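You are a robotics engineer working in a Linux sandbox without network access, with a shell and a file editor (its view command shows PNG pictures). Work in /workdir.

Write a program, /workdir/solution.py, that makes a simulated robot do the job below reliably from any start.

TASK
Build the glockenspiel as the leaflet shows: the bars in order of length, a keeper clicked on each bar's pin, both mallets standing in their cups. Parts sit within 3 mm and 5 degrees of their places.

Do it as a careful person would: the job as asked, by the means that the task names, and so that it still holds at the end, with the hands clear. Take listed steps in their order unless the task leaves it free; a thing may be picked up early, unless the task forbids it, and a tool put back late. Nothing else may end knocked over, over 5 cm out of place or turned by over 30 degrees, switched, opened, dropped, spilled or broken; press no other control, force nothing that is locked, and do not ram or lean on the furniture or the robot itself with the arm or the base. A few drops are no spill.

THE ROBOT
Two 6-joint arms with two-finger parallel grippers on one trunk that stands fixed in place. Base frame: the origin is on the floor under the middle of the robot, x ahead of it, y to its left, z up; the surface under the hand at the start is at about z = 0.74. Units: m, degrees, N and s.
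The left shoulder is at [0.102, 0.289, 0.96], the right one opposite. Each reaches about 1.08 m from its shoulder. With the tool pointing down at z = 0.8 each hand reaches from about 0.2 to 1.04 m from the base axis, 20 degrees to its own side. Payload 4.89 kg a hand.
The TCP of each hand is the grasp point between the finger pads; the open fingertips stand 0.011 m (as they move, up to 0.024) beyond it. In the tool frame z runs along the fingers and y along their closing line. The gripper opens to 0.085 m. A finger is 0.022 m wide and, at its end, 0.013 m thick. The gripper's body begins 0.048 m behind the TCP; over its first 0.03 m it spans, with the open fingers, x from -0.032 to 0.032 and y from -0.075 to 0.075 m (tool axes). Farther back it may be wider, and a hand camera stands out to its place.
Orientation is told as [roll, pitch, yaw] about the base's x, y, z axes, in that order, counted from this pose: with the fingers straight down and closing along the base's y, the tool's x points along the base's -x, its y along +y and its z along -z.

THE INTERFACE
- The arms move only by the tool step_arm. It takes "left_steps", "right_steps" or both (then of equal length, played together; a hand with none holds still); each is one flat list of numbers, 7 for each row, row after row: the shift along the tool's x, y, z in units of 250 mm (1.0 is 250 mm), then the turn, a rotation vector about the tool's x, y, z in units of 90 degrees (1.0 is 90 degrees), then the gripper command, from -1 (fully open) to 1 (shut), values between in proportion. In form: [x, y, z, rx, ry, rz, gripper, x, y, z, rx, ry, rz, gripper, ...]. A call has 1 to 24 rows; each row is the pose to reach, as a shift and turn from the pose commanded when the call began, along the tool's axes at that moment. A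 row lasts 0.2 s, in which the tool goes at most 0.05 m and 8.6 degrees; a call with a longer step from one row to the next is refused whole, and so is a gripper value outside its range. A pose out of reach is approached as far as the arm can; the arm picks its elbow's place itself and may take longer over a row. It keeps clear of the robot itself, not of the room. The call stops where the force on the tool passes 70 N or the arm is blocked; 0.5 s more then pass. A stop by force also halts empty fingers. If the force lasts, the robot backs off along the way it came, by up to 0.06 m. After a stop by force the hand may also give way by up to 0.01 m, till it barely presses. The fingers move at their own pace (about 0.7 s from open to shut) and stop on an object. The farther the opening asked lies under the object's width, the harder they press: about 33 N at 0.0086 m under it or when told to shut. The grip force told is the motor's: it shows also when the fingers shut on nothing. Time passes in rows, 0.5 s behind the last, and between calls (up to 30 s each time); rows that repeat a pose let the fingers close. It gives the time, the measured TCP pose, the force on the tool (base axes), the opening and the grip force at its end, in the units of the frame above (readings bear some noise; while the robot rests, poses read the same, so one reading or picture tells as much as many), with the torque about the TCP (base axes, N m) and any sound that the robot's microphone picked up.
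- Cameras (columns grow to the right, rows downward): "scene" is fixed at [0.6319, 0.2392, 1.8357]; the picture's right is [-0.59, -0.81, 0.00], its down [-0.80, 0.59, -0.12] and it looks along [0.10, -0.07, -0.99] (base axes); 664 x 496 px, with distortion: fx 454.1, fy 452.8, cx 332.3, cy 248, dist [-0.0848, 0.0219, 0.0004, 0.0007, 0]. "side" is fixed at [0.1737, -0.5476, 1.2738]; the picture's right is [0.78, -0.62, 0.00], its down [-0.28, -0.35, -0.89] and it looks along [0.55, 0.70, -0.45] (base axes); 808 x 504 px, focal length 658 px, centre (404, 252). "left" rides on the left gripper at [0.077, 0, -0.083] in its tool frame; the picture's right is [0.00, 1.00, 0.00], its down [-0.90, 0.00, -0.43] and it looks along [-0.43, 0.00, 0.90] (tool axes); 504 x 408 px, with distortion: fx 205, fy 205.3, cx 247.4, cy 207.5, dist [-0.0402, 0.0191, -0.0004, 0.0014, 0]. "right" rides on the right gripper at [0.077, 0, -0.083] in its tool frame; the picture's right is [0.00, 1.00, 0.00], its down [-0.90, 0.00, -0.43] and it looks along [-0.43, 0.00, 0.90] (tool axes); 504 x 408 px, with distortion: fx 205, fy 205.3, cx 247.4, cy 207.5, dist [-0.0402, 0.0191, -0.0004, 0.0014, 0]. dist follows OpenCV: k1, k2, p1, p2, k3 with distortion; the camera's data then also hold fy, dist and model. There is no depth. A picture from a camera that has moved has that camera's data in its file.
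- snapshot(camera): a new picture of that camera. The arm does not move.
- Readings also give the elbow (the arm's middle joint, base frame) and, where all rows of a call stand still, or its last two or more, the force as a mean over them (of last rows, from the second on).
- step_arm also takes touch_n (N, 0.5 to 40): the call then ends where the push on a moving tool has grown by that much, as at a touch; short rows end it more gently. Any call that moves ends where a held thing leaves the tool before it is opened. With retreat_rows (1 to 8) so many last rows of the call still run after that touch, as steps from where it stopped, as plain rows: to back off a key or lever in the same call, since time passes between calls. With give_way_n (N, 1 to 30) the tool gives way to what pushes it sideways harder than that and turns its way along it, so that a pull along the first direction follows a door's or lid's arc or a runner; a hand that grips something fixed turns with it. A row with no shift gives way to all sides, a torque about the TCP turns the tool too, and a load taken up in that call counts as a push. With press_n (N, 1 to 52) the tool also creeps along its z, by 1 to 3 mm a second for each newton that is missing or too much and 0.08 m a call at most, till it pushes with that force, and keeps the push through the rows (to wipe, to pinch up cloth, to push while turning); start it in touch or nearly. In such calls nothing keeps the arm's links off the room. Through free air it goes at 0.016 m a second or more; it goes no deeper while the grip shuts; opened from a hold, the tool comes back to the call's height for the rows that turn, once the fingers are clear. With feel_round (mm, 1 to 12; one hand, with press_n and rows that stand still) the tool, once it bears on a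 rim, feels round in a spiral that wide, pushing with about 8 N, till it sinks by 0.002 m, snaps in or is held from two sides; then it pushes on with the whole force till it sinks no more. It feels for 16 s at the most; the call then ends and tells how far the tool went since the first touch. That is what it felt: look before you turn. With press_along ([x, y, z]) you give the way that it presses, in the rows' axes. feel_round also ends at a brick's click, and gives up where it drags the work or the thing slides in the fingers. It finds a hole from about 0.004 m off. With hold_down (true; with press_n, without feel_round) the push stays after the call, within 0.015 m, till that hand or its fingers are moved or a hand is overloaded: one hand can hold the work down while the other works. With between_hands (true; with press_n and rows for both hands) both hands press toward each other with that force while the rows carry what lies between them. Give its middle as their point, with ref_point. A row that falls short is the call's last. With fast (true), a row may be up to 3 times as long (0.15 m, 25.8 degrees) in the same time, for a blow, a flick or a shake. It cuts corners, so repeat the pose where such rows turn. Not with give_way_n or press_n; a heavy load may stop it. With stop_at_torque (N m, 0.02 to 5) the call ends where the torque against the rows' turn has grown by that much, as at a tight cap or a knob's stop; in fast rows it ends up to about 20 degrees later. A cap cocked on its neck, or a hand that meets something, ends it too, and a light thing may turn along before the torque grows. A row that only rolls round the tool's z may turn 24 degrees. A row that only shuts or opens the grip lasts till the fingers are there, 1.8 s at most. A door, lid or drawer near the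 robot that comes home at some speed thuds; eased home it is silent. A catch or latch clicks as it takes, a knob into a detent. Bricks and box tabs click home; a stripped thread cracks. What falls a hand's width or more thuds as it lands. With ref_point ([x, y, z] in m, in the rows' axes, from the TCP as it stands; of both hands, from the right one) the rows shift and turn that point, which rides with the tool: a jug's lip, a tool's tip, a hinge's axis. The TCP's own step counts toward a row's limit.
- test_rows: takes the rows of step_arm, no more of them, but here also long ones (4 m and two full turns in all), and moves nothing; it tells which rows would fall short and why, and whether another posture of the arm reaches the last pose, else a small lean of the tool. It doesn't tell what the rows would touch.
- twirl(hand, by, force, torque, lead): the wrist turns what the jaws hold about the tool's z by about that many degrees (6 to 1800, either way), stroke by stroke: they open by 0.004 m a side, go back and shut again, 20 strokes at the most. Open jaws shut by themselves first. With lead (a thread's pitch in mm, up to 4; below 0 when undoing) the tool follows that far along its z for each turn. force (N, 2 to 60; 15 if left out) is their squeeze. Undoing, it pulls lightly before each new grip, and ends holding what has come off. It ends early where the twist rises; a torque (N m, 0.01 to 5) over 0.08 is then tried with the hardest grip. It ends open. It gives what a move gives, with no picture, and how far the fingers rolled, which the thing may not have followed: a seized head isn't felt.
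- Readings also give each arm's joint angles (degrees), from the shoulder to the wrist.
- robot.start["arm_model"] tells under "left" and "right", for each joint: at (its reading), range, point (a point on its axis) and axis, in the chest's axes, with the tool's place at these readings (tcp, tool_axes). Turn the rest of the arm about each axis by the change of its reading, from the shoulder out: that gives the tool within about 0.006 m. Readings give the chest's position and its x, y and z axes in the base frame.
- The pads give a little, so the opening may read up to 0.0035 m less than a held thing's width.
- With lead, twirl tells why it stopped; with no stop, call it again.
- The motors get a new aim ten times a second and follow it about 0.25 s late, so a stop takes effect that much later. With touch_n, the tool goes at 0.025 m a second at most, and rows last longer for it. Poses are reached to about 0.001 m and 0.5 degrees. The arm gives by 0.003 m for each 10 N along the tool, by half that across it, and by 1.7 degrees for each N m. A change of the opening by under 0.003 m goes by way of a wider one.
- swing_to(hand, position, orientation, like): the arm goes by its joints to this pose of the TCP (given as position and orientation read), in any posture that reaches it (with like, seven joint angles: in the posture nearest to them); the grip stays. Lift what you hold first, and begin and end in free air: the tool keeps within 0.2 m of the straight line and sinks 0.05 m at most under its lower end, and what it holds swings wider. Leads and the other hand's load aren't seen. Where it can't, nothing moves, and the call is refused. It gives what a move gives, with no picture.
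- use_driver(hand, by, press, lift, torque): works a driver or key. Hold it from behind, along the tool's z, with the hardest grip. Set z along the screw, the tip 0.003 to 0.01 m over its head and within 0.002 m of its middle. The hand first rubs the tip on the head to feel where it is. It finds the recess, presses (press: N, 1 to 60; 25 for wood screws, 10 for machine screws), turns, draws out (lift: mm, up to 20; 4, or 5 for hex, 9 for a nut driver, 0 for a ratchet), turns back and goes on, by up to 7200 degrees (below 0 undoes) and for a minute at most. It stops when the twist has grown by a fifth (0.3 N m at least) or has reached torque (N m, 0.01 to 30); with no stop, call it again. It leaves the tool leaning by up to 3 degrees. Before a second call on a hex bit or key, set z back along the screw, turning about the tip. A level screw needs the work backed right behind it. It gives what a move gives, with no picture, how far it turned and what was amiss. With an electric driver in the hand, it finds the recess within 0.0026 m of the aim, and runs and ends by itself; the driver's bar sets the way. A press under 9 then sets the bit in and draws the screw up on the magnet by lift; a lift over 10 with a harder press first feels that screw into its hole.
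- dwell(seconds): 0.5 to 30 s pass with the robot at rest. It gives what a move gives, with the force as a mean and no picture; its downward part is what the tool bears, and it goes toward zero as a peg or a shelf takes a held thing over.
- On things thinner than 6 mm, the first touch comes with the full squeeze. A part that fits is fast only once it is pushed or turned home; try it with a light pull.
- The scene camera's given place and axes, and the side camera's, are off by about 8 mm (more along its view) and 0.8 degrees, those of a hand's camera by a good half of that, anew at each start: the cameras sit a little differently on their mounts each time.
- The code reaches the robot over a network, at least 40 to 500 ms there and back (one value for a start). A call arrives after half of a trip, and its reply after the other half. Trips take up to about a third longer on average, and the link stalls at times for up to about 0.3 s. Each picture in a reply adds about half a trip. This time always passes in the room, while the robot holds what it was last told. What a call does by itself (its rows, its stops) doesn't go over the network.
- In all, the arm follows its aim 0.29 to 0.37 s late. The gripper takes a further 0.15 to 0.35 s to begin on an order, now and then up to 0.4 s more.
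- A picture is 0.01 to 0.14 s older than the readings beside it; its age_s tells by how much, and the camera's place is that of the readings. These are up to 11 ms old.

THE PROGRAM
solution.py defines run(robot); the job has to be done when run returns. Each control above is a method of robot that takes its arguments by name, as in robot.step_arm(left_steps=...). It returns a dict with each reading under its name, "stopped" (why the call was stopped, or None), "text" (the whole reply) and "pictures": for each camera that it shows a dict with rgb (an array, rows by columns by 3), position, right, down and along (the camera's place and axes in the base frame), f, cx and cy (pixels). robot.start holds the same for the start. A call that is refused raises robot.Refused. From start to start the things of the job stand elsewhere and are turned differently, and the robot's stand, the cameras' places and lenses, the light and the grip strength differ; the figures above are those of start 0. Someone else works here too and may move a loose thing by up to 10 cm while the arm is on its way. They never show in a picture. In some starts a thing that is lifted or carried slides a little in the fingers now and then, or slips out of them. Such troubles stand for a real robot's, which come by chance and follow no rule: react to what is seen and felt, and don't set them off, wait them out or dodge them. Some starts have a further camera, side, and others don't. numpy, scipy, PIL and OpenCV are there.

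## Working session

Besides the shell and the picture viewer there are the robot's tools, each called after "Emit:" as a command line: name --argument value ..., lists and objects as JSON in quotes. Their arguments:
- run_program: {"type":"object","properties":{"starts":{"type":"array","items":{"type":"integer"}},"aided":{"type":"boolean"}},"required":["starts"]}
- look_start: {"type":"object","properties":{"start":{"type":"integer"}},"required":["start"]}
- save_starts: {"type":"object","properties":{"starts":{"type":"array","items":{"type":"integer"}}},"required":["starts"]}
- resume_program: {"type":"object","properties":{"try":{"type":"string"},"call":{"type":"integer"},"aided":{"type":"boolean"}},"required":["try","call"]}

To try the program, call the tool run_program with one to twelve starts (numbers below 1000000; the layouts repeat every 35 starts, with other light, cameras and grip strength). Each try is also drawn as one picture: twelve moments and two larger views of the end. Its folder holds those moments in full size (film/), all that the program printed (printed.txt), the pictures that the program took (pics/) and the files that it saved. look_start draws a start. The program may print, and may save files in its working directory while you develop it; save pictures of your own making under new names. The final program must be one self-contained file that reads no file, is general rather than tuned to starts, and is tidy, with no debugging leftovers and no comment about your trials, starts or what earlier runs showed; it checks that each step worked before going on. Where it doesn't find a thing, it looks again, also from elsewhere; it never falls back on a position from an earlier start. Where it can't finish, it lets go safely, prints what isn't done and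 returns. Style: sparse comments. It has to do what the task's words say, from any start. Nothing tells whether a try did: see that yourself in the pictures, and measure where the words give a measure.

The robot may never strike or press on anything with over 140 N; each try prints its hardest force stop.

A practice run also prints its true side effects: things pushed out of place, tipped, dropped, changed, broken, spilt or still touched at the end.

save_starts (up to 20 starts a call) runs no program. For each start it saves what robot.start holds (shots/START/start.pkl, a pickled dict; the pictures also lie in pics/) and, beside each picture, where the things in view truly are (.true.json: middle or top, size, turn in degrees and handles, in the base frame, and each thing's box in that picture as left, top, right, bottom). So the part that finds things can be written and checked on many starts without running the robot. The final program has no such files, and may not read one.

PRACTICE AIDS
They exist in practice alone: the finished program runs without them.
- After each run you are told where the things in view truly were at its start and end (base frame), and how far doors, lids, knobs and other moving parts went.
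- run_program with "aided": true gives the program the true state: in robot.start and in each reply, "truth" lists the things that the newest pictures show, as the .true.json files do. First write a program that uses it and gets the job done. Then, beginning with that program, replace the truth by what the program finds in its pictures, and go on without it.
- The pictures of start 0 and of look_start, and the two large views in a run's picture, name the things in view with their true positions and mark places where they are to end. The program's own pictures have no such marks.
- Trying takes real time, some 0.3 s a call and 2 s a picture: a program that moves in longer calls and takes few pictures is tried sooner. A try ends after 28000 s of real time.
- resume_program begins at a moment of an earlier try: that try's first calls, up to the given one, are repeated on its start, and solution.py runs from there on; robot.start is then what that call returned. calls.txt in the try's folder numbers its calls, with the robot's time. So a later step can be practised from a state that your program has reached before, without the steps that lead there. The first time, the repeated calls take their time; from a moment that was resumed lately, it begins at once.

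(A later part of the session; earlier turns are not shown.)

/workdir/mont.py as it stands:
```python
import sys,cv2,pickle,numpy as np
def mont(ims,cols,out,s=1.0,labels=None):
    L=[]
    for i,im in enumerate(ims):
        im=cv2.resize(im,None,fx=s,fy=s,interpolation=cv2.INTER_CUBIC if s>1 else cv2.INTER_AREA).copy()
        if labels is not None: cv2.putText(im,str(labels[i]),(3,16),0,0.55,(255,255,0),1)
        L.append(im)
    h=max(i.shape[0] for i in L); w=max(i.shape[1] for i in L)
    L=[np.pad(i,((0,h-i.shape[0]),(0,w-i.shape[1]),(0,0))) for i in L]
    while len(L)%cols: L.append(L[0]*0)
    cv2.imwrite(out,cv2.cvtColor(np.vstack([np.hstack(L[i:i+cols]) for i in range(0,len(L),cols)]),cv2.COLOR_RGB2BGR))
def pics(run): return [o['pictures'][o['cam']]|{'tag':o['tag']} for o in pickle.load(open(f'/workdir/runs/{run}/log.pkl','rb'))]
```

```bash
cd /workdir && cat src/f_find.py; cat dv.py sm.py dev_tail.py
```

```text
# ---------------------------------------------------------------- finding things

def shown(shape, pose, view):
    """The share of a shape's outline that lies in the picture."""
    return view.shows(view.project(pose(shape.outline(pose.inv()(view.pose.p))[:, :3]))).mean()


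def calibrate(views, landmarks):
    """Sets the views' mount so that parts lying on the mat look right in all of them; False if that fails."""
    shapes, poses, pairs = [], [], []
    for part, rough in landmarks:
        starts = [(v, part.pattern.climb([rough] * 4, [v], LYING, 8)[0][1])
                  for v in views if shown(part.shape, rough, v) > 0.6]
        options = [[(v, Fit(part.shape, part.turned(pose, turn), [v], freedom(8, 8, 12, 1, 1, 4))) for v, pose in starts]
                   for turn in part.turns]
        fits = [(v, f) for v, f in max(options, key=lambda o: sum(f.share for _, f in o)) if f.share > 0.65]
        if fits:
            pairs += [(len(poses), Match(v, part.shape, f.pose, 1.5)) for v, f in fits]
            shapes.append(part.shape)
            poses.append(flat(*fits[0][1].pose.p[:2], part.height, fits[0][1].pose.yaw))
    if not pairs:
        return False
    mount, spread = views[0].mount, np.r_[freedom(10, 10, 10, 1, 1, 1), np.tile(LYING, len(poses))]

    def errors(x):
        camera, moved = mount.nudged(x), [pose.nudged(step) for pose, step in zip(poses, x[6:].reshape(-1, 6))]
        return np.concatenate([m.errors(moved[k], camera) for k, m in pairs])

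    for scale, reach in ((8, 0), (2, 0), (0.7, 0), (1.5, 5), (0.8, 3), (0.4, 2), (0.3, 1.5)):
        if reach:
            pairs = [(k, Match(v, shapes[k], pose, reach)) for k, pose in enumerate(poses) for v in views
                     if shown(shapes[k], pose, v) > 0.3]
        weights = np.concatenate([m.weight for _, m in pairs])
        x, doubt = robust_solve(errors, weights, spread, scale)
        misfit = np.median(np.abs(errors(x))[weights > 0.3])
        mount, poses = mount.nudged(x), [pose.nudged(step) for pose, step in zip(poses, x[6:].reshape(-1, 6))]
        for view in views:
            view.mount = mount
    calibrate.info = (len(pairs), misfit, doubt[:6], list(zip(shapes, poses)))
    return misfit < 0.4 and doubt[:3].max() < 0.7 * MM


def best_views(shape, pose, views, count=3):
    worth = [shown(shape, pose, v) / dist(v.pose.p, pose.p) ** 2 for v in views]
    return [views[i] for i in np.argsort(worth)[::-1][:count] if worth[i] > 0]


def contrast(spots, view):
    """The brightness of keeper-sized spots against that round them."""
    w = unit(view.pose.p - spots.mean(0))
    u, t = unit(np.cross(w, [0.6, 0.8, 0.01])), np.linspace(0, 2 * np.pi, 12, endpoint=False)[:, None]
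    circle = u * np.cos(t) + np.cross(w, u) * np.sin(t)
    inner, outer = (view.colours(view.project(spots[:, None] + r * MM * circle)).max(-1) + 2 for r in (5, 11))
    return inner.mean(1) / outer.mean(1)


def hole_doubt(middle, axis, views, hiding):
    """How much a dark hole, or none, in the end that shows speaks against the closed end being toward `axis`."""
    u, t = unit(np.cross(axis, [0.6, 0.8, 0.01])), np.linspace(0, 2 * np.pi, 10, endpoint=False)[:, None]
    circle, total = u * np.cos(t) + np.cross(axis, u) * np.sin(t), 0.0
    for view in views:
        facing = axis @ unit(view.pose.p - middle)
        end = middle + np.sign(facing) * 5.5 * MM * axis
        if abs(facing) > 0.5 and not any(box.hides(view.pose.p, end[None])[0] for box in hiding):
            hole, face = (view.colours(view.project(end + r * MM * circle)).mean(1) + 3 for r in (1.2, 4.2))
            wrong = np.sign(facing) * (0.88 - hole.mean() / np.median(face))
            total += np.clip(2 * wrong, 0, 0.2) * min(1.0, (abs(facing) - 0.5) / 0.25)
    return total / len(views)


def lettering(bar, pose, views, hiding):
    """The share of the letter's place that stands out from the bar's colour; nan if no picture shows it."""
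    x = 15 - bar.length / MM / 2
    steps = np.linspace(-5.5, 5.5, 9)
    points, shares = pose(np.vstack([grid(x + steps, steps, 0), grid(x + steps, [-9.5, 9.5], 0)]) * MM), []
    for view in views:
        pixels = view.project(points)
        if (unit(view.pose.p - points[40]) @ pose.R[:, 2] > 0.3 and view.shows(pixels).all()
                and not any(box.hides(view.pose.p, points).any() for box in hiding)):
            colours = view.colours(pixels)
            ground = np.median(colours[81:], axis=0)
            shares.append((np.abs(colours[:81] - ground).max(1) > 0.16 * ground.max() + 8).mean())
    return np.median(shares) if shares else np.nan


TABLE = Box([0.45, -0.6, 0], [1.15, 0.75, TABLE_Z], scale=1)


class Room:
    """What is known to stand on the table."""

    def __init__(self):
        self.mat, self.basket, self.leaflet, self.frame = make_mat(), make_basket(), make_leaflet(), make_frame()
        self.rails = [make_rail("red"), make_rail("green")]
        self.bars = [make_bar(i) for i in range(8)]
        self.mallets = [make_mallet(), make_mallet()]
        self.keepers, self.racks, self.shadows = [], [], []

    def things(self):
        return [self.mat, self.basket, self.leaflet, self.frame, *self.rails, *self.bars, *self.mallets, *self.keepers]

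    def boxes(self, *without):
        return [box for thing in self.things() if thing not in without for box in thing.boxes()] + self.racks

    def solids(self, *without):
        """All but the mat and the table; whatever stands to the right of the mat counts as a low block."""
        beside = Box([-250, -900, -12], [400, -425, 45], self.mat.pose or flat(0, 0, 0))
        return Solids(self.boxes(self.mat, *without) + [beside])

    def ground(self):
        return Solids(self.mat.boxes() + [TABLE])

    def near(self, point, radius, *without):
        """The boxes that come within `radius` of a point."""
        boxes = self.boxes(*without)
        return [box for box in boxes if box.distance(point) < radius]

    def surface(self, point):
        """The point of the highest thing under a place."""
        top = np.r_[point[:2], MAT_Z + 0.052]
        depths = [box.entry(top, -UP[None])[0] for box in self.boxes(self.leaflet)]
        return top - UP * np.clip(min(depths), 0, top[2] - TABLE_Z)

    def note_racks(self):
        bars = [bar.pose for bar in self.bars if bar.pose and abs(bar.pose.p[2] - bar.height) < 2 * MM]
        for pose in bars:
            reach = 57 if any(dist(pose([0, 0.057, 0]), other.p) < 0.01 for other in bars) else 21
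            self.racks += [Box([s * 31, -21, -15], [s * 49, reach, -6], pose) for s in (1, -1)]
        for mallet in self.mallets:
            if mallet.pose and abs(mallet.pose.p[2] - mallet.height) < 2 * MM:
                self.racks += [Box([x - 5, -8, -15], [x + 5, 8, 2], mallet.pose) for x in (75, 162)]

    def hiding(self, part, *without):
        return self.near(part.pose.p, 0.25, part, self.mat, *without)

    def refit(self, part, views, spread=LYING, hiding=(), finely=False):
        """Corrects a part's pose; False if the pictures show that it is not there."""
        starts, searches = ([part.pose], [NARROW]) if finely else (part.slid(part.pose), [NARROW, WIDE])
        fit = best_fit(part.edges(), starts, views, spread, self.hiding(part) + list(hiding), searches)
        if fit.share > 0.5:
            part.pose = fit.pose
        part.fit = fit
        return fit.share > 0.5 or fit.count < 10

    def rests(self, part, pose):
        """Whether a part in that pose would touch something without sinking into it."""
        things = Solids(self.boxes(part) + [TABLE])
        return -7 * MM < Solids(part.shape.solids or part.bulk).gap(pose, things) < 11 * MM

    def choose(self, part, options, views, loose=False):
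        """Takes the rough pose that the edges and colours bear out best; False if there is none."""
        shape, turns, spread = (part.rough, [0], LOOSE) if loose else (part.shape, part.turns, LYING)
        best = (0.7 if part is self.basket else 0.95 if loose else 1.1, None)
        for score, rough in options:
            if score < 0.3 or best[0] > 1.6:
                continue
            good = best_views(shape, rough, views, 4)
            for turn, reaches in itertools.product(turns, [NARROW, (8, 5, *NARROW)]):
                fit = best_fit(shape, part.slid(part.turned(rough, turn)), good, spread, searches=[reaches])
                value = fit.share + part.pattern.score(fit.pose, good)
                if value > best[0] and fit.share > 0.35 and (not loose or self.rests(part, fit.pose)):
                    best = (value, fit.pose)
        part.pose, part.value = best[1], best[0]
        return part.pose is not None

    def locate(self, part, views, region=TABLE, loose=False):
        """Searches the pictures for a part, lying as it came or (loose) anyhow."""
        alike = [t for t in self.things() if t.pose and t is not part and t.colour == part.colour]
        taken = [box for thing in [*alike, self.basket, self.leaflet] for box in thing.boxes()]
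        options = [o for height in [part.height, None][:1 + loose] for o in part.pattern.search(views, region, height, taken)]
        options = [o for o in options if all(not same(o[1], t.pose, 0.012, 180) for t in alike if t.name == part.name)]
        return self.choose(part, options, views, loose)

    def settle(self, part, views):
        """Finds from close pictures just how a loose part lies; False if it is not there."""
        hiding, start = self.hiding(part), part.pose
        rolls = (0, 20, -20, 45, -45, 90) if part in self.bars else (0, 30, -30) if part in self.rails else (0,)
        start = best_fit(part.rough, part.slid(start), views, LOOSE, hiding, [NARROW]).pose
        fits = [best_fit(part.rough, [part.rolled(start, roll)], views, LOOSE, hiding) for roll in rolls]
        fit = max(fits, key=lambda f: f.closeness + 0.3 * part.pattern.score(f.pose, views) * (part in self.rails))
        part.fit = fit
        if fit.share < 0.45:
            return False
        part.pose = fit.pose
        if part in self.mallets or (part in self.bars and part.pose.tilt > 90):
            part.pose = part.rolled(part.pose, -part.roll() if part in self.mallets else 180)
        if part.pose.tilt < 30:
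            starts = [part.turned(part.pose, turn) for turn in part.turns]
            part.pose = best_fit(part.shape, starts, views, LOOSE / 3, hiding, [NARROW]).pose
        if part in self.bars:
            options = [part.rolled(part.turned(part.pose, turn), roll) for turn in (0, 180) for roll in (0, 180)]
            marks = [lettering(part, pose, views, hiding) for pose in options]
            part.marks = marks
            part.pose = options[np.nanargmax(marks)] if np.nanmax([*marks, 0]) > 0.08 else options[1]
        if part not in self.mallets and abs(part.pose.R[2, 0]) < 0.02 and abs(wrap(part.roll(), 90)) < 5:
            level = about(UP, part.pose.yaw) @ about(AHEAD, 90 * round(part.roll() / 90))
            part.pose = Pose(part.pose(part.middle), level) @ Pose(-part.middle)
        under = Solids(part.boxes()).lowest(Pose())
        for floor in (TABLE_Z, MAT_Z, MAT_Z + 9 * MM):
            part.pose = part.pose.raised((floor - under) * (abs(floor - under) < 1.8 * MM))
        return True

    def locate_furniture(self, views):
        """The mat lies under the kit, the basket to its left and the leaflet behind it."""
        kit = np.vstack([box.corners() for part in [self.frame, *self.bars] for box in part.boxes()])
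        guess = flat(*(kit.min(0) + kit.max(0))[:2] / 2, MAT_Z)
        if self.choose(self.mat, self.mat.pattern.around(views, guess, 0.06, 0.12, 6), views):
            for thing, x, y, dx, dy, turn in ((self.basket, 0.05, 0.55, 0.08, 0.06, 8),
                                              (self.leaflet, 0.25, 0, 0.06, 0.25, 14)):
                guess = (self.mat.pose @ flat(x, y, 0)).at_height(TABLE_Z)
                self.choose(thing, thing.pattern.around(views, guess, dx, dy, turn), views)
        return self.mat.pose is not None

    def dark_spots(self, view):
        """Where a picture shows black patches of a keeper's size."""
        bright = cv2.GaussianBlur((view.rgb / view.grey).max(2), (0, 0), 0.7)
        pixels, areas = [], []
        for level in (0.14, 0.19, 0.25, 0.32, 0.41, 0.52, 0.65):
            _, labels, stats, middles = cv2.connectedComponentsWithStats(np.uint8(bright < level))
            for k, (x, y, w, h, area) in enumerate(stats):
                if k and 14 < area < 2500 and area > 0.45 * w * h and max(w, h) < 2.8 * min(w, h) and min(x, y) > 5:
                    window = np.s_[y - 5:y + h + 5, x - 5:x + w + 5]
                    away = cv2.distanceTransform(np.uint8(labels[window] != k), cv2.DIST_L2, 3)
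                    around = np.median(bright[window][(away > 2.5) & (away < 5)])
                    if np.median(bright[window][away == 0]) < 0.58 * around and 0.45 < level / around < 0.8:
                        pixels.append(middles[k])
                        areas.append(area)
        if not pixels:
            return []
        pixels, eye = np.array(pixels), view.pose.p
        rays = view.rays(pixels)
        depth = (TABLE_Z - eye[2]) / np.minimum(rays[:, 2], -1e-3)
        ruled_out = ~view.shows(pixels) | (rays[:, 2] > -0.45)
        for thing in self.things():
            for box in [] if thing in self.keepers else thing.boxes():
                entry = box.entry(eye, rays)
                depth = np.minimum(depth, entry)
                if thing in (self.basket, self.leaflet, *self.mallets):
                    ruled_out |= np.isfinite(entry)
        depth += 6 * MM / np.minimum(rays[:, 2], -0.1)
        du, dv = (view.rays(pixels + step) - rays for step in np.eye(2))
        size = areas * np.linalg.norm(np.cross(du, dv), axis=1) * (depth / MM) ** 2
        spots = eye + rays * depth[:, None]
        local = self.mat.pose.inv()(spots)
        inside = (np.abs(local[:, 1]) < 0.42) & (local[:, 0] ** 2 < 0.4 ** 2) & (spots[:, 0] > self.mat.pose.p[0] - 0.21)
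        return list(spots[inside & ~ruled_out & (size > 90) & (size < 420)])

    def blackness(self, spot, views):
        """For each picture with a free sight of a spot: its brightness and tint against the brightness round it."""
        boxes, result = [box for box in self.near(spot, 0.15, *self.keepers) if box.distance(spot) > 3 * MM], []
        t = np.linspace(0, 2 * np.pi, 12, endpoint=False)[:, None]
        for view in views:
            w = unit(view.pose.p - spot)
            u = unit(np.cross(w, [0.6, 0.8, 0.01]))
            circle = u * np.cos(t) + np.cross(w, u) * np.sin(t)
            pixels = view.project(spot + np.vstack([4 * MM * circle, 12 * MM * circle]))
            if view.shows(pixels[:12]).all() and w[2] > 0.5 and not any(b.hides(view.pose.p, spot[None])[0] for b in boxes):
                colours = view.colours(pixels) / view.grey
                own = np.median(colours[:12], axis=0)
                result.append((own.max() + 2 * max(0.0, np.ptp(own) - 0.03)) / np.median(colours[12:].max(1)))
        return np.array(result)

    def spot_keepers(self, views, anywhere=False):
        """Forgets loose keepers that these pictures show to be gone, and adds new ones."""
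        def plausible(spot, otherwise):
            dark = self.blackness(spot, views) < 0.66
            return dark.mean() >= 0.5 if len(dark) else otherwise
        self.keepers = [k for k in self.keepers if k.fitted or plausible(k.pose.p, True)]
        found = [(dist(spot, view.pose.p) / unit(view.pose.p - spot)[2] ** 2, spot, unit(view.pose.p - spot))
                 for view in views for spot in self.dark_spots(view)]
        shady = self.boxes(self.mat, self.basket, self.leaflet, *self.keepers)
        for _, spot, way in sorted(found, key=lambda f: f[0]):
            known = any(dist(k.pose.p, spot) < 0.03 and dist(np.cross(k.pose.p - spot, way)) < 9 * MM for k in self.keepers)
            shade = not anywhere and any(box.covers(spot, 4 * MM) for box in shady)
            shade |= any(dist(np.cross(dark - spot, way)) < 9 * MM for dark in [*self.frame.pose(CUPS), *self.shadows])
            if not known and not shade and plausible(spot, False):
                self.keepers.append(Keeper(0, Pose(spot)))

    def examine(self, keeper, views):
        """Finds from close pictures where and how a keeper lies; False if it is not there."""
        steps = np.arange(-4, 5) * 2 * MM
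        spots = keeper.pose.p + np.array(list(itertools.product(steps, steps, 1.5 * steps)))
        spots = spots[spots[:, 2] > TABLE_Z + 3 * MM]
        shade = sum(np.log(contrast(spots, view)) for view in views) / len(views)
        middle = spots[(shade + 10 * np.linalg.norm(spots - keeper.pose.p, axis=1)).argmin()]
        hiding, options = self.near(middle, 0.1, keeper), []
        for tilt, yaw in [(0, 0), (180, 0), *itertools.product((45, 90, 135), range(0, 360, 45))]:
            trial = Keeper(tilt, None)
            fit = Fit(trial.shape, flat(*middle, yaw), views, freedom(3, 3, 3, rz=20 * (tilt % 180 > 0)), (4, 2.5, 1.5), hiding)
            doubt = hole_doubt(fit.pose.p, fit.pose.R @ trial.axis, views, hiding)
            options.append((fit.closeness - doubt - 0.08 * (tilt % 90 > 0), tilt, fit))
        keeper.options = sorted(options, key=lambda o: -o[0])
        _, tilt, fit = keeper.options[0]
        if fit.share + fit.closeness < 1.13 or shade.min() > -0.35 or min(self.blackness(fit.pose.p, views), default=0) > 0.7:
            return False
        keeper.rest(tilt, fit.pose)
        for floor in (TABLE_Z, MAT_Z):
            if abs(fit.pose.p[2] - floor - keeper.height) < 2.5 * MM:
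                keeper.pose = fit.pose.at_height(floor + keeper.height)
        return True


import pickle,sys,glob,time
for f in sorted(glob.glob('/workdir/src/[a-z]_*.py')): exec(compile(open(f).read(),f,'exec'))
from mont import mont
np.set_printoptions(suppress=True,precision=4,linewidth=170)
def load(run): return pickle.load(open(f'/workdir/runs/{run}/log.pkl','rb'))
def ps(P): return f"{(P.p*1e3).round(1)} yaw {P.yaw:.2f} tilt {P.tilt:.1f}"
def views(L,cam,mount=Pose(),grey=None):
    V=[]
    for o in L:
        if o['cam']!=cam: continue
        v=View(o['pictures'][cam],mount,tool=Pose(*o['tool'][:2]),fingers=finger_boxes(o['tool'][2])); v.tag=o['tag']; V.append(v)
    g=mat_grey(V[:4]) if grey is None else grey
    for v in V: v.grey=np.float32(g)
    return V
def orth(v,O,ex,ey,nx,ny,res):
    a,b=np.meshgrid((np.arange(nx)-nx//2)*res,(np.arange(ny)-ny//2)*res)
    P=np.array(O)+a[...,None]*np.array(ex)+b[...,None]*np.array(ey)
    uv=v.project(P).astype(np.float32)
    return np.clip(cv2.remap(v.rgb,uv,None,cv2.INTER_CUBIC),0,255).astype(np.uint8)
def draw(v,items,s=3,box=None,hiding=(),gamma=0.8):
    im=cv2.resize(np.clip(255*(v.rgb/255)**gamma,0,255).astype(np.uint8),None,fx=s,fy=s,interpolation=cv2.INTER_CUBIC)
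    for shape,pose in items:
        m=Match(v,shape,pose,2,hiding)
        for p,e,w in zip(v.project(pose(m.points)),m.offset,m.weight):
            c=(0,255,0) if abs(e)<0.7 and w>0.3 else (255,0,255)
            cv2.circle(im,tuple(int(round(a)) for a in (p+0.5)*s-0.5),1,c,-1)
    if box is not None: im=im[max(0,int(box[1]*s)):int(box[3]*s),max(0,int(box[0]*s)):int(box[2]*s)]
    return im
S12=[0,1,3,8,10,16,18,27,28,32,33,34]
def cviews(s,cam):
    p,R,g=pickle.load(open('/workdir/my/M12.pkl','rb'))[s,cam]; return views(load(f'011_start{s}'),cam,Pose(p,R),g)
SLIDE=LYING
Pose.__repr__ = lambda P: f"<{(P.p*1e3).round(1)} {Rotation.from_matrix(P.R if P.R[2,2]>0 else P.R@DOWNWARD).as_euler('ZYX',degrees=True).round(1)}>"
def rpath(n,s=None): return sorted(glob.glob(f'/workdir/runs/{n:03d}_start{"*" if s is None else s}'))[0]
_L={}
def rlog(n,s=None):
    if (n,s) not in _L: _L[n,s]=pickle.load(open(rpath(n,s)+'/log.pkl','rb'))
    return _L[n,s]
def V(n,s,i):
    """i as in the notes: the picture just taken is v{i}"""
    L=rlog(n,s); o=L[i-1]; last=[e for e in L if e['cam']==o['cam']][-1]
    p=dict(o['picture']); p['rgb']=cv2.imdecode(p['rgb'],1)
    v=View(p,Pose(*last['mount']),last['grey'],Pose(*o['tool'][:2]),finger_boxes(o['tool'][2])); v.log=o; return v
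def room_at(n,s,i):
    r=Room(); o=rlog(n,s)[i-1]['room']
    for t,(name,P,tilt,fitted) in zip(r.things(),o):
        t.pose=P and Pose(*P); t.fitted=fitted
    for name,P,tilt,fitted in o[16:]:
        k=Keeper(tilt,P and Pose(*P)); k.fitted=fitted; r.keepers.append(k)
    return r
def crop(v,p,half=22,s=5,gamma=0.6,gain=1.0):
    u=v.project(np.array(p,float)); im=cv2.getRectSubPix(v.rgb,(2*half,2*half),tuple(map(float,u)))
    return cv2.resize(np.uint8(np.clip(255*(gain*im/255)**gamma,0,255)),None,fx=s,fy=s,interpolation=cv2.INTER_CUBIC)
def img(v,gamma=0.85): return np.uint8(np.clip(255*(v.rgb/255)**gamma,0,255))
class Fake:
    """ideal kinematic robot without pictures"""
    def __init__(s,start=0):
        s.start=pickle.load(open(f'/workdir/shots/{start}/start.pkl','rb')); s.r=dict(s.start); s.rows=[]; s.t=0
    def step_arm(s,**k):
        for h in s.job.hands:
            st=k.get(h.name+'_steps')
            if not st: continue
            st=np.reshape(st,(-1,7)); P=[h.aim@Pose(r[:3]*0.25,rot(r[3:6]*np.pi/2)) for r in st]
            for a,b in zip([h.aim]+P,P): assert dist(a.p,b.p)<0.05 and a.turn_to(b)<8.6,(a,b)
            s.rows+=P; s.t+=0.2*len(P)+0.7; p=P[-1]; q=h.kin.solve(p,3); assert q is not None,p
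            s.r.update({h.name+'_position':p.p-h.bias,h.name+'_orientation':Rotation.from_matrix(p.R@DOWNWARD).as_euler('xyz',degrees=True),h.name+'_joint angles':np.insert(q,2,0),
                h.name+'_gripper_width':max(h.opening,h.plan.grip.width if h.plan else 0),'stopped':None,'text':'snap'})
        return s.r
def fakejob(room,start=0):
    f=Fake(start); j=Job(f); f.job=j; j.room.__dict__.update(room.__dict__)
    for h in j.hands: h.look=lambda: None; h.move(h.home)
    j.room.refit=lambda part,*a,**k: setattr(part,'fit',type('F',(),dict(share=1))) or True
    return j,f
def note(*w): print('  ',*[round(x,3) if isinstance(x,float) else x for x in w])
def old_room(n,s,i):
    r=room_at(n,s,17)
    if n<17:
        r.note_racks(); racks=r.racks; r=room_at(n,s,i); r.racks=racks
        for rail in r.rails: rail.pose=rail.turned(rail.pose,90)
    return r
def state_room(n,s,c):
    start,S=pickle.load(open(rpath(n,s)+'/states.pkl','rb')); st=S[max(k for k in S if k<=c)]; r=Room(); Q=lambda P: P and Pose(*P)
    r.keepers=[Keeper(t[2],None) for t in st['things'][16:]]
    for t,(_,P,tilt,fitted,astray) in zip(r.things(),st['things']): t.pose,t.fitted,t.astray=Q(P),fitted,astray
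    r.racks=[Box(a,b,Q(P),1.0) for a,b,P in st['racks']]; return r
"""sm.py run [start]: anomalies of a run"""
import sys,glob,re
n=int(sys.argv[1])
for d in sorted(glob.glob(f'runs/{n:03d}_start{sys.argv[2] if len(sys.argv)>2 else "*"}')):
    print('=====',d)
    try: L=open(d+'/notes.txt').read().splitlines()
    except Exception: print('no notes'); continue
    step=''
    for l in L:
        w=l.split(); k=w[3] if len(w)>3 and w[1][0]=='t' else w[1]
        if k=='state': step=''.join(w[4:]); continue
        num=lambda i: float(w[i].strip('[]'))
        show=k in('PRINT','STOP','found','felt','survey','stage','lay','shove','pivoted','heard:','odd') and 'heard: snap' not in l
        if k=='lowered' and w[4]=='again': show=True
        if k=='frame' and num(4)<0.5: show=True
        if k=='held' and w[4]=='True': show=True
        if k=='keeper' and (w[4]=='False' or num(-1)<0.7): show=True
        if k=='confirm' and float(re.search(r' (0\.\d+|0|1) ',l[20:]).group(1))<0.62: show=True
        if k=='mallet' and (num(5)<0.6 or num(6)>0.8): show=True
        if show: print(step[:4]+step[-3:],l[:170])


# ---- development only
import pickle, traceback, builtins
np.set_printoptions(suppress=True, precision=2, linewidth=200)
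Pose.__repr__ = lambda P: f"<{(P.p*1e3).round(1)} {Rotation.from_matrix(P.R if P.R[2,2]>0 else P.R@DOWNWARD).as_euler('ZYX',degrees=True).round(1)}{'' if P.R[2,2]>0 else 'v'}>"
LOG, LINES, CLOCK, STATES, JOB = [], [], [0, 0], {}, []
def _fmt(w):
    if isinstance(w, (float, np.floating)): return f"{w:.4g}"
    if isinstance(w, (list, tuple)): return "[" + " ".join(map(_fmt, w)) + "]"
    return str(w)
_P = lambda P: P and (P.p.tolist(), P.R.tolist())
def _state(j):
    r = j.room
    return dict(things=[(t.name, _P(t.pose), getattr(t, "tilt", None), bool(t.fitted), bool(t.astray)) for t in r.things()],
        racks=[(b.low.tolist(), b.high.tolist(), _P(b.pose)) for b in r.racks], pinned=[k and r.keepers.index(k) for k in j.pinned],
        hands=[(_P(h.mount), [float(g) for g in h.grey], h.bias.tolist(), float(h.opening)) for h in j.hands])
def note(*words):
    LINES.append(f"c{CLOCK[1]} t{CLOCK[0]:.0f} v{len(LOG)} " + " ".join(map(_fmt, words)))
    if not any(h.load for h in JOB[0].hands): STATES[CLOCK[1]] = _state(JOB[0])
def print(*words):
    note("PRINT", *words)
    if not str(words[0]).startswith("Setback") or "slipped" not in words[0]: builtins.print(f"c{CLOCK[1]}", *words)
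class Spy:
    def __init__(self, robot): self.robot, self.start = robot, robot.start
    def __getattr__(self, name):
        def call(**k):
            r = getattr(self.robot, name)(**k); CLOCK[1] += 1; CLOCK[0] = r.get("t", CLOCK[0]); self.last = r
            if r.get("stopped") and "touch_n" not in k and "press_n" not in k: LINES.append(f"c{CLOCK[1]} STOP " + r["stopped"][:90])
            for l in r["text"].splitlines():
                if l.startswith("heard"): LINES.append(f"c{CLOCK[1]} " + l)
            return r
        return call
_look, _init = Hand.look, Job.__init__
def look(self):
    v = _look(self); r = self.robot.last; p = dict(r["pictures"][self.name])
    p["rgb"] = cv2.imencode(".png", np.asarray(p["rgb"], np.uint8))[1]
    LOG.append(dict(cam=self.name, picture=p, tool=(self.pose.p, self.pose.R, self.width), mount=(self.mount.p, self.mount.R), grey=self.grey, truth=r.get("truth"),
                    room=[(t.name, t.pose and (t.pose.p, t.pose.R), getattr(t, "tilt", None), t.fitted) for t in self.room.things()],
                    hold=self.load and (self.load.name, self.hold.p, self.hold.R), call=CLOCK[1]))
    return v
def init(self, robot): _init(self, robot); JOB.append(self)
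Hand.look, Job.__init__ = look, init
def restore(j, s):
    r = j.room; Q = lambda P: P and Pose(*P)
    r.keepers = [Keeper(t[2], None) for t in s["things"][16:]]
    for t, (_, P, tilt, fitted, astray) in zip(r.things(), s["things"]): t.pose, t.fitted, t.astray = Q(P), fitted, astray
    r.racks = [Box(a, b, Q(P), 1.0) for a, b, P in s["racks"]]
    j.pinned[:] = [None if k is None else r.keepers[k] for k in s["pinned"]]
    for h, (M, grey, bias, opening) in zip(j.hands, s["hands"]):
        h.mount, h.grey, h.bias, h.opening = Q(M), grey, np.array(bias), opening
        h.pose = h.aim = h.pose.shifted(h.bias)
RESUME = None
_run = run
def run(robot):
    spy = Spy(robot)
    if RESUME:
        spy.start = {**RESUME["start"], **robot.start}; CLOCK[1] = RESUME["call"]
        Job.survey = lambda j: restore(j, RESUME["state"])
    try: _run(spy)
    except Exception: builtins.print(traceback.format_exc()[-900:])
    pickle.dump(LOG, open("log.pkl", "wb")); open("notes.txt", "w").write("\n".join(LINES) + "\n")
    start = {k: spy.start[k] for k in ("arm_model", "chest position", "chest axes")}
    pickle.dump((start, STATES), open("states.pkl", "wb"))
```

```bash
cd /workdir && cat src/d_fit.py; sed -n 1,86p src/d_search.py
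```

```text
# ---------------------------------------------------------------- fitting shapes to pictures

class Box:
    def __init__(self, low, high, pose=Pose(), scale=MM):
        self.low, self.high = np.minimum(low, high) * scale, np.maximum(low, high) * scale
        self.pose = pose

    def placed(self, pose):
        return Box(self.low, self.high, pose @ self.pose, 1.0)

    def corners(self):
        return self.pose(list(itertools.product(*zip(self.low, self.high))))

    def distance(self, point):
        local = self.pose.inv()(point)
        return np.linalg.norm(local - np.clip(local, self.low, self.high), axis=-1)

    def covers(self, points, margin=0.0):
        """Which points lie over or under the box."""
        local = self.pose.inv()(points)[..., :2]
        return ((local > self.low[:2] - margin) & (local < self.high[:2] + margin)).all(-1)

    def entry(self, eye, ways):
        """After how many lengths each way from the eye enters the box."""
        origin, ways = self.pose.inv()(eye), ways @ self.pose.R + 1e-9
        a, b = (self.low - origin) / ways, (self.high - origin) / ways
        enter, leave = np.minimum(a, b).max(1), np.maximum(a, b).min(1)
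        return np.where((enter < leave) & (leave > 0), enter, np.inf)

    def hides(self, eye, points):
        return self.entry(eye, points - eye) < 1 - MM / np.linalg.norm(points - eye, axis=1)


class Solids:
    """Many boxes, for clearance checks."""

    def __init__(self, boxes):
        self.middle = np.array([box.pose((box.low + box.high) / 2) for box in boxes])
        self.axes = np.array([box.pose.R.T for box in boxes])
        self.half = np.array([(box.high - box.low) / 2 for box in boxes])
        self.corners = np.vstack([box.corners() for box in boxes])

    def lowest(self, pose):
        return pose(self.corners)[:, 2].min()

    def gap(self, pose, other, far=0.04):
        """The least distance from these boxes, carried to a pose, to the other ones."""
        offset = other.middle - pose(self.middle)[:, None]
        rough = np.abs(np.einsum("jab,ijb->ija", other.axes, offset)) - other.half
        i, j = np.nonzero(rough.max(2) < np.linalg.norm(self.half, axis=1)[:, None] + far)
        A, B = self.axes[i] @ pose.R.T, other.axes[j]
        tests = np.hstack([A, B, unit(np.cross(A[:, :, None], B[:, None]) + 1e-7).reshape(-1, 9, 3)])
        width = lambda axes, half: (np.abs(tests @ axes.transpose(0, 2, 1)) * half[:, None]).sum(2)
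        apart = np.abs((tests * offset[i, j][:, None]).sum(2)) - width(A, self.half[i]) - width(B, other.half[j])
        return float(apart.max(1).min(initial=far))


class Shape:
    """Solids that hide things, and the edges of a part that a picture can show. Sizes in mm."""

    def __init__(self, dark=False, blurred=False):
        self.solids, self.edges, self.rounds = [], [], []
        self.dark, self.blurred = dark, blurred

    def line(self, a, b, out, drop=0.0, n=None):
        """The edge of an upper face; `out` points away from the face, `drop` is the wall under it."""
        a, b = np.array(a, float), np.array(b, float)
        n = n or int(np.clip(dist(a, b) / 3, 4, 26))
        trim = 1.8 / dist(a, b)
        for s in np.linspace(trim, 1 - trim, n):
            self.edges.append([*(a + s * (b - a)) * MM, *unit(b - a), *out, 0, 0, -drop * MM])
        return self

    def block(self, x0, x1, y0, y1, z0, z1, sides="xXyY"):
        self.solids.append(Box([x0, y0, z0], [x1, y1, z1]))
        lines = {"x": ([x0, y0, z1], [x0, y1, z1], [-1, 0, 0]), "X": ([x1, y0, z1], [x1, y1, z1], [1, 0, 0]),
                 "y": ([x0, y0, z1], [x1, y0, z1], [0, -1, 0]), "Y": ([x0, y1, z1], [x1, y1, z1], [0, 1, 0])}
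        for side in sides:
            self.line(*lines[side], drop=z1 - z0)
        return self

    def ring(self, x, y, z, radius, n=16):
        for t in np.arange(n) * 2 * np.pi / n:
            c, s = np.cos(t), np.sin(t)
            self.edges.append([(x + radius * c) * MM, (y + radius * s) * MM, z * MM, -s, c, 0, c, s, 0, 0, 0, 0])
        return self

    def rod(self, a, b, radius, n):
        """The two sides of a round rod."""
        a, b = np.array(a, float) * MM, np.array(b, float) * MM

        def outline(eye):
            axis, centres = unit(b - a), np.linspace(a, b, n)
            toward = (eye - a) - axis * ((eye - a) @ axis)
            k = min(radius * MM / dist(toward), 0.9)
            outs = [k * unit(toward) + s * np.sqrt(1 - k * k) * unit(np.cross(axis, toward)) for s in (1, -1)]
            return np.vstack([np.c_[centres + radius * MM * out, np.tile([*axis, *out, 0, 0, 0], (n, 1))] for out in outs])
        self.rounds.append(outline)
        return self

    def ball(self, centre, radius, toward=(0, 0, 1), spread=180, n=20):
        """The outline of a ball, within `spread` degrees of a direction."""
        centre = np.array(centre, float) * MM

        def outline(eye):
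            w = unit(eye - centre)
            u = unit(np.cross(w, np.cross(toward, w) + 1e-9))
            t = np.radians(spread) * ((np.arange(n) + 0.5) / n * 2 - 1)[:, None]
            radial, k = u * np.cos(t) + np.cross(w, u) * np.sin(t), radius * MM / dist(eye, centre)
            out = k * w + np.sqrt(1 - k * k) * radial
            return np.c_[centre + radius * MM * out, np.cross(w, radial), out, np.zeros((n, 3))]
        self.rounds.append(outline)
        return self

    def hull(self, points, n):
        """The outline of the convex body round these points."""
        points = np.array(points, float) * MM
        middle = points.mean(0)

        def outline(eye):
            w = unit(middle - eye)
            u = unit(np.cross(w, [0.6, 0.8, 0.01]))
            rays = points - eye
            seen = rays @ np.c_[u, np.cross(w, u)] / (rays @ w)[:, None]
            order = cv2.convexHull(np.float32(1000 * seen), returnPoints=False)[:, 0]
            order = np.r_[order, order[0]]
            way = np.r_[0, np.cumsum(np.linalg.norm(np.diff(seen[order], axis=0), axis=1))]
            at = (np.arange(n) + 0.5) / n * way[-1]
            k = np.searchsorted(way, at) - 1
            side = points[order[k + 1]] - points[order[k]]
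            P = points[order[k]] + side * ((at - way[k]) / (way[k + 1] - way[k]))[:, None]
            out = unit(np.cross(side, P - eye))
            return np.c_[P, unit(side), out * np.sign((out * (P - middle)).sum(1))[:, None], np.zeros((n, 3))]
        self.rounds.append(outline)
        return self

    def cuboid(self, box):
        """The edges of that face of a box which shows most."""
        half, middle, axes = (box.high - box.low) / 2, (box.high + box.low) / 2, np.eye(3)

        def outline(eye):
            k, rows = np.argmax(np.abs(eye - middle) / half), []
            face = np.sign(eye - middle)[k] * half[k] * axes[k]
            for (i, j), s in itertools.product(itertools.permutations({0, 1, 2} - {k}), (1, -1)):
                t = np.linspace(-1, 1, int(np.clip(half[j] / MM, 3, 26)))[:, None] * (half[j] - 1.8 * MM)
                points = middle + face + s * half[i] * axes[i] + t * axes[j]
                rows.append(np.c_[points, np.tile([*axes[j], *(s * axes[i]), *(-2 * face)], (len(t), 1))])
            return np.vstack(rows)
        self.rounds.append(outline)
        self.solids.append(box)
        return self

    def include(self, other, pose):
        def outline(eye):
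            return other.outline(pose.inv()(eye)) @ np.kron(np.eye(4), pose.R.T) + np.r_[pose.p, np.zeros(9)]
        self.rounds.append(outline)
        self.solids += [box.placed(pose) for box in other.solids]
        return self

    def outline(self, eye):
        """Rows of point, tangent, outward direction and the way down the wall."""
        return np.vstack([np.reshape(self.edges, (-1, 12))] + [make(eye) for make in self.rounds])


class Match:
    """Where one picture shows the edges of a shape that lies near a pose."""

    def __init__(self, view, shape, pose, reach, hiding=()):
        self.view = view
        local = view.pose.inv() @ pose
        eye = local.inv().p
        rows = shape.outline(eye)
        P, tangent, out, drop = rows[:, :3], rows[:, 3:6], rows[:, 6:9], rows[:, 9:]
        pixel = view.pixels(local(P))
        along = unit(view.pixels(local(P + 0.2 * MM * tangent)) - pixel)
        normal = along[:, ::-1] * [1, -1]
        normal *= np.sign(((view.pixels(local(P + 0.2 * MM * out)) - pixel) * normal).sum(1) + 1e-12)[:, None]
        wall = ((view.pixels(local(P + drop)) - pixel) * normal).sum(1)
        narrow = (wall > 0.6) & (wall < 3.5)
        keep = view.shows(pixel) & (local(P)[:, 2] > 0.03) & (shape.blurred | ~narrow)
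        keep &= ~drop.any(1) | ((unit(P - eye) * unit(drop)).sum(1) > 0.2)
        for box in shape.solids:
            keep &= ~box.hides(eye, P)
        both = pose(np.vstack([P, P + 2 * MM * out]))
        for box in hiding:
            keep &= ~box.hides(view.pose.p, both).reshape(2, -1).any(0)
        self.index = np.flatnonzero(keep)
        self.points, self.normal, pixel, along = P[keep], normal[keep], pixel[keep], along[keep]
        brighter = np.where(narrow & (wall > 1.3), -1, shape.dark)[keep]
        self.offset, self.strength = self.search(pixel, along, reach, brighter)
        self.target = (pixel * self.normal).sum(1) + self.offset
        self.weight = np.clip(self.strength / 0.08, 0, 1) * (self.strength > 0.025)

    def search(self, pixel, along, reach, brighter):
        """The nearest strong edges; `brighter` is 1 or -1 where their outer side is known to be brighter or darker."""
        if not len(pixel):
            return np.zeros(0), np.zeros(0)
        t = np.arange(-reach - 1.5, reach + 1.51, 0.5)
        line = pixel[:, None] + t[None, :, None] * self.normal[:, None]
        profile = sum(self.view.colours(line + s * along[:, None]) for s in (-0.8, 0, 0.8)) / 3
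        step, t = profile[:, 3:] - profile[:, :-3], t[3:] - 0.75
        mean = unit(profile[:, 3:] + profile[:, :-3] + 20)
        shade = (step * mean).sum(-1)
        change = np.sqrt(shade ** 2 + 4 * np.maximum((step ** 2).sum(-1) - shade ** 2, 0))
        change = np.where(brighter[:, None] == 0, change, np.maximum(brighter[:, None] * shade, 0))
        peak = (change[:, 1:-1] >= change[:, :-2]) & (change[:, 1:-1] >= change[:, 2:])
        score = peak * np.sqrt(change[:, 1:-1]) * np.exp(-0.7 * (t[1:-1] / reach) ** 2)
        row, i = np.arange(len(pixel)), score.argmax(1) + 1
        a, b, c = change[row, i - 1], change[row, i], change[row, i + 1]
        shift = np.clip(0.25 * (c - a) / np.maximum(2 * b - a - c, 1e-6), -0.3, 0.3)
        level = np.linalg.norm(profile[row, i + 1], axis=-1) + 50
        return t[i] + shift, (b - 0.5 * change.min(1)) / level * peak[row, i - 1]

    def errors(self, pose, mount=None):
        camera = self.view.given @ (mount or self.view.mount)
        return (self.view.pixels((camera.inv() @ pose)(self.points)) * self.normal).sum(1) - self.target


def robust_solve(errors, weights, spread, scale, x=None):
    """Least squares without the outliers; x stays within about `spread` of zero. Gives x and its doubt."""
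    free, doubt = np.flatnonzero(spread), np.zeros(len(spread))
    x, prior = np.zeros(len(spread)) if x is None else x.copy(), 1 / spread[free] ** 2
    for i in range(4):
        e = errors(x)
        if i % 2 == 0:
            J = np.column_stack([(errors(x + 1e-5 * (np.arange(len(x)) == k)) - e) / 1e-5 for k in free])
        w = weights / (1 + (e / (scale * (2.0 if i == 0 else 1.0))) ** 2) ** 2
        H = J.T @ (J * w[:, None]) + np.diag(prior)
        x[free] -= np.linalg.solve(H, J.T @ (w * e) + prior * x[free])
    doubt[free] = np.sqrt(np.diag(np.linalg.inv(H)))
    return x, doubt


def freedom(x=0.0, y=0.0, z=0.0, rx=0.0, ry=0.0, rz=0.0):
    return np.r_[np.array([x, y, z]) * MM, np.radians([rx, ry, rz])]


LYING = freedom(x=10, y=10, rz=6)
LOOSE = freedom(10, 10, 10, 12, 8, 6)
NARROW, WIDE = (3, 2, 1.5), (6, 3, 2, 1.5)  # how far edges are sought, in pixels, round by round


class Fit:
    """The pose of a shape in some pictures, and the share of its edges that were found."""

    def __init__(self, shape, start, views, spread=LYING, reaches=WIDE, hiding=(), pivot=None):
        pivot = pivot or flat(*start.p, start.yaw)
        x, rest = np.zeros(6), pivot.inv() @ start
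        for reach in reaches:
            matches = [Match(view, shape, pivot.nudged(x) @ rest, reach, hiding) for view in views]
            weights = np.concatenate([m.weight for m in matches])

            def errors(step):
                pose = pivot.nudged(step) @ rest
                return np.concatenate([m.errors(pose) for m in matches])
            x, self.doubt = robust_solve(errors, weights, spread, 0.35 * reach, x)
        left = errors(x)
        self.pose, self.change, self.count = pivot.nudged(x) @ rest, x, len(left)
        self.share = float((weights * (np.abs(left) < 0.7)).sum() / (len(left) + 3))
        self.closeness = float((weights / (1 + (left / 0.4) ** 2)).sum() / (len(left) + 3))


def best_fit(shape, starts, views, spread, hiding=(), searches=(NARROW, WIDE)):
    fits = [Fit(shape, start, views, spread, reaches, hiding) for start in starts for reaches in searches]
    return max(fits, key=lambda fit: fit.closeness)


# ---------------------------------------------------------------- searching pictures by colour

def grid(xs, ys, z):
    return np.array([[x, y, z] for x in xs for y in ys], float)


def border(x0, x1, y0, y1, z, nx, ny):
    """Points along the four sides of a rectangle."""
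    xs, ys = np.linspace(x0, x1, nx + 2)[1:-1], np.linspace(y0, y1, ny + 2)[1:-1]
    return np.vstack([grid(xs, [y0, y1], z), grid([x0, x1], ys, z)])


class Pattern:
    """Groups of colour, weight and points (mm) at which a thing has, or must not have, that colour."""

    def __init__(self, *groups, rolls=False):
        self.rolls = rolls
        self.groups = [(colour, weight, np.array(points, float) * MM) for colour, weight, points in groups]
        self.random = np.random.default_rng(0)

    def scores(self, p, R, views):
        facing = [np.clip((unit(v.pose.p - p) * R[:, :, 2]).sum(1) / 0.3, 0, 1)[:, None, None] for v in views]
        total = 0.0
        for colour, weight, points in self.groups:
            world = p[:, None] + points @ R.transpose(0, 2, 1)
            shown = sum(f * v.colours(v.project(world), v.likeness(colour)) for f, v in zip(facing, views))
            total = total + weight * ((shown[..., 0] + 0.015) / (shown[..., 1] + 0.05)).mean(1)
        return total

    def score(self, pose, views):
        return float(self.scores(pose.p[None], pose.R[None], views)[0])

    def climb(self, poses, views, spread, rounds=14, tries=12):
        """Improves each pose by random steps; gives (score, pose), the best first."""
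        p, R = np.array([pose.p for pose in poses]), np.array([pose.R for pose in poses])
        rows = np.arange(len(p))
        for size in np.geomspace(1.0, 0.1, rounds):
            x = self.random.normal(size=(len(p), tries, 6)) * spread * size
            x[:, 0] = 0
            moved = p[:, None] + x[..., :3] @ R.transpose(0, 2, 1)
            turned = R[:, None] @ Rotation.from_rotvec(x[..., 3:].reshape(-1, 3)).as_matrix().reshape(-1, tries, 3, 3)
            scores = self.scores(moved.reshape(-1, 3), turned.reshape(-1, 3, 3), views).reshape(-1, tries)
            best = scores.argmax(1)
            p, R, top = moved[rows, best], turned[rows, best], scores[rows, best]
        return [(top[i], Pose(p[i], R[i])) for i in np.argsort(-top)]

    def best(self, p, R, views, spread, count=6):
        """The best few distinct poses that grow from these seeds."""
        seeds, result = np.argsort(-self.scores(p, R, views))[:40], []
        for score, pose in self.climb([Pose(p[i], R[i]) for i in seeds], views, spread):
            if all(dist(pose.p, other.p) > 0.015 or pose.turn_to(other) > 20 for _, other in result):
                result.append((score, pose))
        return result[:count]

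    def around(self, views, guess, dx, dy, turn):
        """Searches near a pose."""
        x = self.random.uniform(-1, 1, (4000, 3)) * [dx, dy, np.radians(turn)]
        R = guess.R @ Rotation.from_rotvec(x[:, 2:] * UP).as_matrix()
        return self.best(guess(x * [1, 1, 0]), R, views, LYING)

    def search(self, views, region, height=None, taken=()):
        """Searches where a region shows the first colour, but not in the boxes that are taken.

        The thing lies level at the height, or anyhow if none is given."""
        colour, _, points = self.groups[0]
        spots = region.pose(self.random.uniform(region.low, region.high, (60000 if height else 150000, 3)))
        spots[:, 2] = height + points[:, 2].mean() if height else self.random.uniform(TABLE_Z, MAT_Z + 0.07, len(spots))
        found, seen = sum(v.colours(v.project(spots), v.likeness(colour)) for v in views).T
        chance = (found / (seen + (0.05 if height else 0.5))).astype(float) ** 3 + 1e-9
        for box in taken:
            chance[box.covers(spots, 4 * MM) & (box.distance(spots) < 0.012)] = 1e-12
        spots = self.random.choice(spots, 3000 if height else 6000, p=chance / chance.sum())

        # Two spots on a long thing tell its direction.
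        count, long = len(spots), np.ptp(points, axis=0) * [1, 1, 0]
        ways = spots[self.random.integers(count, size=(count, 30))] - spots[:, None]
        way = unit(ways[np.arange(count), np.abs(np.linalg.norm(ways, axis=2) - 0.45 * dist(long)).argmin(1)])
        yaw = np.arctan2(way[:, 1], way[:, 0]) - np.pi / 2 * (long[1] > long[0])
        yaw[::3] = self.random.uniform(-np.pi, np.pi, len(yaw[::3]))
        roll = self.random.choice(np.radians([0, 0, 0, 40, -40, 85, -85]), count) * (not height and self.rolls)
        R = Rotation.from_euler("ZYX", np.c_[yaw, -np.arcsin(way[:, 2]), roll]).as_matrix()
        R[1::2] = R[1::2] @ about(UP, 180)
        p = spots - np.einsum("nij,nj->ni", R, self.random.choice(points, count))
        p[:, 2] = height or p[:, 2]
        return self.best(p, R, views, LYING if height else LOOSE)
```

```bash
cd /workdir && python3 sm.py 29 48 | cut -c1-200 | head -50; grep -n "c4[1-3][0-9] " runs/029_start48/notes.txt | cut -c1-200 | head -50; ls runs/029_start48
```

```text
===== runs/029_start48
 c35 t74 v16 survey [[basket 1.29]] 8
moun[1] c65 t146 v21 lowered again 0.004656 [-0.6 -1.1  1.1]
moun[1] c66 t158 v21 felt 0.0003559 [-4.13  0.7  -0.64] stopped in row 2 (left hand): it sank and bears again, or is held from two sides; the commanded pose is now the measured o
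clic[3] c261 t515 v66 felt [ 0.5  -0.16 -3.5 ] stopped in row 2 (left hand): it sank and bears again, or is held from two sides; the commanded pose is now the measured one
clic[4] c279 t557 v70 felt [-2.05 -0.79 -1.44] stopped in row 2 (left hand): it sank and bears again, or is held from two sides; the commanded pose is now the measured one
clic[5] c286 t572 v72 stage left 57.89 <[928.1 439.9 768.1] [-0.1  0.   5. ]v> <[798.1 126.  780.7] [-0.1  0.   0. ]v>
clic[5] c300 t604 v75 stage left 18.99 <[800.4 126.7 780.3] [179.9 -10.    0. ]v> <[847.7 144.  775.1] [89.9 61.   0. ]v>
clic[5] c329 t677 v80 felt [-0.36  0.65 -1.72] stopped in row 2 (left hand): it sank and bears again, or is held from two sides; the commanded pose is now the measured one
clic[7] c362 t754 v88 felt [-0.06  0.35 -1.1 ] stopped in row 2 (left hand): it sank and bears again, or is held from two sides; the commanded pose is now the measured one
inspt[] c403 t836 v97 mallet 0 0.7285 2.94 [5.14 0.47 0.65]
inspt[] c418 t870 v101 mallet 0 0.7287 2.567 [-3.36  2.54  0.77]
inspt[] c418 t870 v101 mallet 1 0.7662 2.563 [ 4.17 -2.2   1.09]
stan[1] c427 t892 v102 PRINT Setback: there is no clear way for the left hand.
stan[1] c427 t892 v102 PRINT Setback: there is no clear way for the left hand.
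stan[1] c427 t892 v102 PRINT Setback: there is no clear way for the left hand.
stan[1] c427 t892 v102 PRINT Setback: there is no clear way for the left hand.
stan[1] c427 t892 v102 PRINT Setback: there is no clear way for the left hand.
stan[1] c427 t892 v102 PRINT Setback: there is no clear way for the left hand.
stan[1] c427 t892 v102 PRINT Setback: there is no clear way for the left hand.
stan[1] c427 t892 v102 PRINT Setback: there is no clear way for the left hand.
stan[1] c427 t892 v102 PRINT Setback: there is no clear way for the left hand.
stan[1] c427 t892 v102 PRINT Setback: there is no clear way for the left hand.
stan[1] c427 t892 v102 PRINT Setback: there is no clear way for the left hand.
inspt[] c434 t911 v105 mallet 0 0.7166 2.913 [-3.33  3.75  0.67]
stan[0] c437 t920 v106 PRINT Setback: the mallet has moved.
stan[0] c441 t931 v108 mallet 0 0.7803 3.095 [-3.11  3.98  0.6 ]
stan[0] c444 t942 v109 PRINT Setback: the mallet has moved.
stan[0] c448 t953 v111 mallet 0 0.7938 3.203 [-3.12  3.88  0.53]
stan[0] c454 t971 v112 PRINT Setback: the fingers met something at the mallet.
stan[0] c458 t981 v114 mallet 0 0.7423 3.186 [-3.11  3.76  0.75]
inspt[] c475 t1021 v118 PRINT Not done: stand mallet 2 in its cup.
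239:c411 t857 v98 state inspect []
240:c418 t870 v101 frame 0.8328 2235 [-0.03 -0.02 -0.16]
241:c418 t870 v101 mallet 0 0.7287 2.567 [-3.36  2.54  0.77]
242:c418 t870 v101 mallet 1 0.7662 2.563 [ 4.17 -2.2   1.09]
243:c418 t870 v101 pinned 0 [0.58 0.55 0.64]
244:c418 t870 v101 pinned 1 [0.57 0.6  0.64]
245:c418 t870 v101 pinned 2 [0.62 0.57 0.51]
246:c418 t870 v101 pinned 3 [0.56 0.56 0.49]
247:c418 t870 v101 pinned 4 [0.68 0.63 0.58]
248:c418 t870 v101 pinned 5 [0.74 0.62 0.55]
249:c418 t870 v101 pinned 6 [0.71 0.55 0.56]
250:c418 t870 v101 pinned 7 [0.33 0.23 0.29]
251:c418 t870 v101 state stand_mallet [0]
252:c421 t881 v102 pre mallet 0.8868 <[ 0.  -0.1 -1.3] [ 0.  -0.1  2.3]>
253:c424 t888 v102 took 0.0123 <[-1.2  0.  -2. ] [0.  0.1 0. ]>
254:c427 t892 v102 state stand_mallet [1]
255:c427 t892 v102 PRINT Setback: there is no clear way for the left hand.
256:c427 t892 v102 state stand_mallet [1]
257:c427 t892 v102 PRINT Setback: there is no clear way for the left hand.
258:c427 t892 v102 state stand_mallet [1]
259:c427 t892 v102 PRINT Setback: there is no clear way for the left hand.
260:c427 t892 v102 state stand_mallet [1]
261:c427 t892 v102 PRINT Setback: there is no clear way for the left hand.
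262:c427 t892 v102 state stand_mallet [1]
263:c427 t892 v102 PRINT Setback: there is no clear way for the left hand.
264:c427 t892 v102 state stand_mallet [1]
265:c427 t892 v102 PRINT Setback: there is no clear way for the left hand.
266:c427 t892 v102 state stand_mallet [1]
267:c427 t892 v102 PRINT Setback: there is no clear way for the left hand.
268:c427 t892 v102 state stand_mallet [1]
269:c427 t892 v102 PRINT Setback: there is no clear way for the left hand.
270:c427 t892 v102 state stand_mallet [1]
271:c427 t892 v102 PRINT Setback: there is no clear way for the left hand.
272:c427 t892 v102 state stand_mallet [1]
273:c427 t892 v102 PRINT Setback: there is no clear way for the left hand.
274:c427 t892 v102 state stand_mallet [1]
275:c427 t892 v102 PRINT Setback: there is no clear way for the left hand.
276:c427 t892 v102 state inspect []
277:c434 t911 v105 frame 0.8195 2231 [-0.06 -0.16  0.35]
278:c434 t911 v105 mallet 0 0.7166 2.913 [-3.33  3.75  0.67]
279:c434 t911 v105 pinned 0 [0.6  0.62 0.66]
280:c434 t911 v105 pinned 1 [0.56 0.51 0.64]
281:c434 t911 v105 pinned 2 [0.64 0.55 0.61]
282:c434 t911 v105 pinned 3 [0.54 0.5  0.5 ]
283:c434 t911 v105 pinned 4 [0.69 0.65 0.63]
284:c434 t911 v105 pinned 5 [0.74 0.65 0.63]
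285:c434 t911 v105 pinned 6 [0.71 0.57 0.56]
286:c434 t911 v105 pinned 7 [0.3  0.26 0.29]
287:c434 t911 v105 state stand_mallet [0]
288:c437 t920 v106 pre mallet 0.8232 <[ 0.1 -0.2 -3.3] [ 0.1 -0.1  2.1]>
calls.txt
film
film.png
log.pkl
notes.txt
pics
printed.txt
solution.py
states.pkl
```

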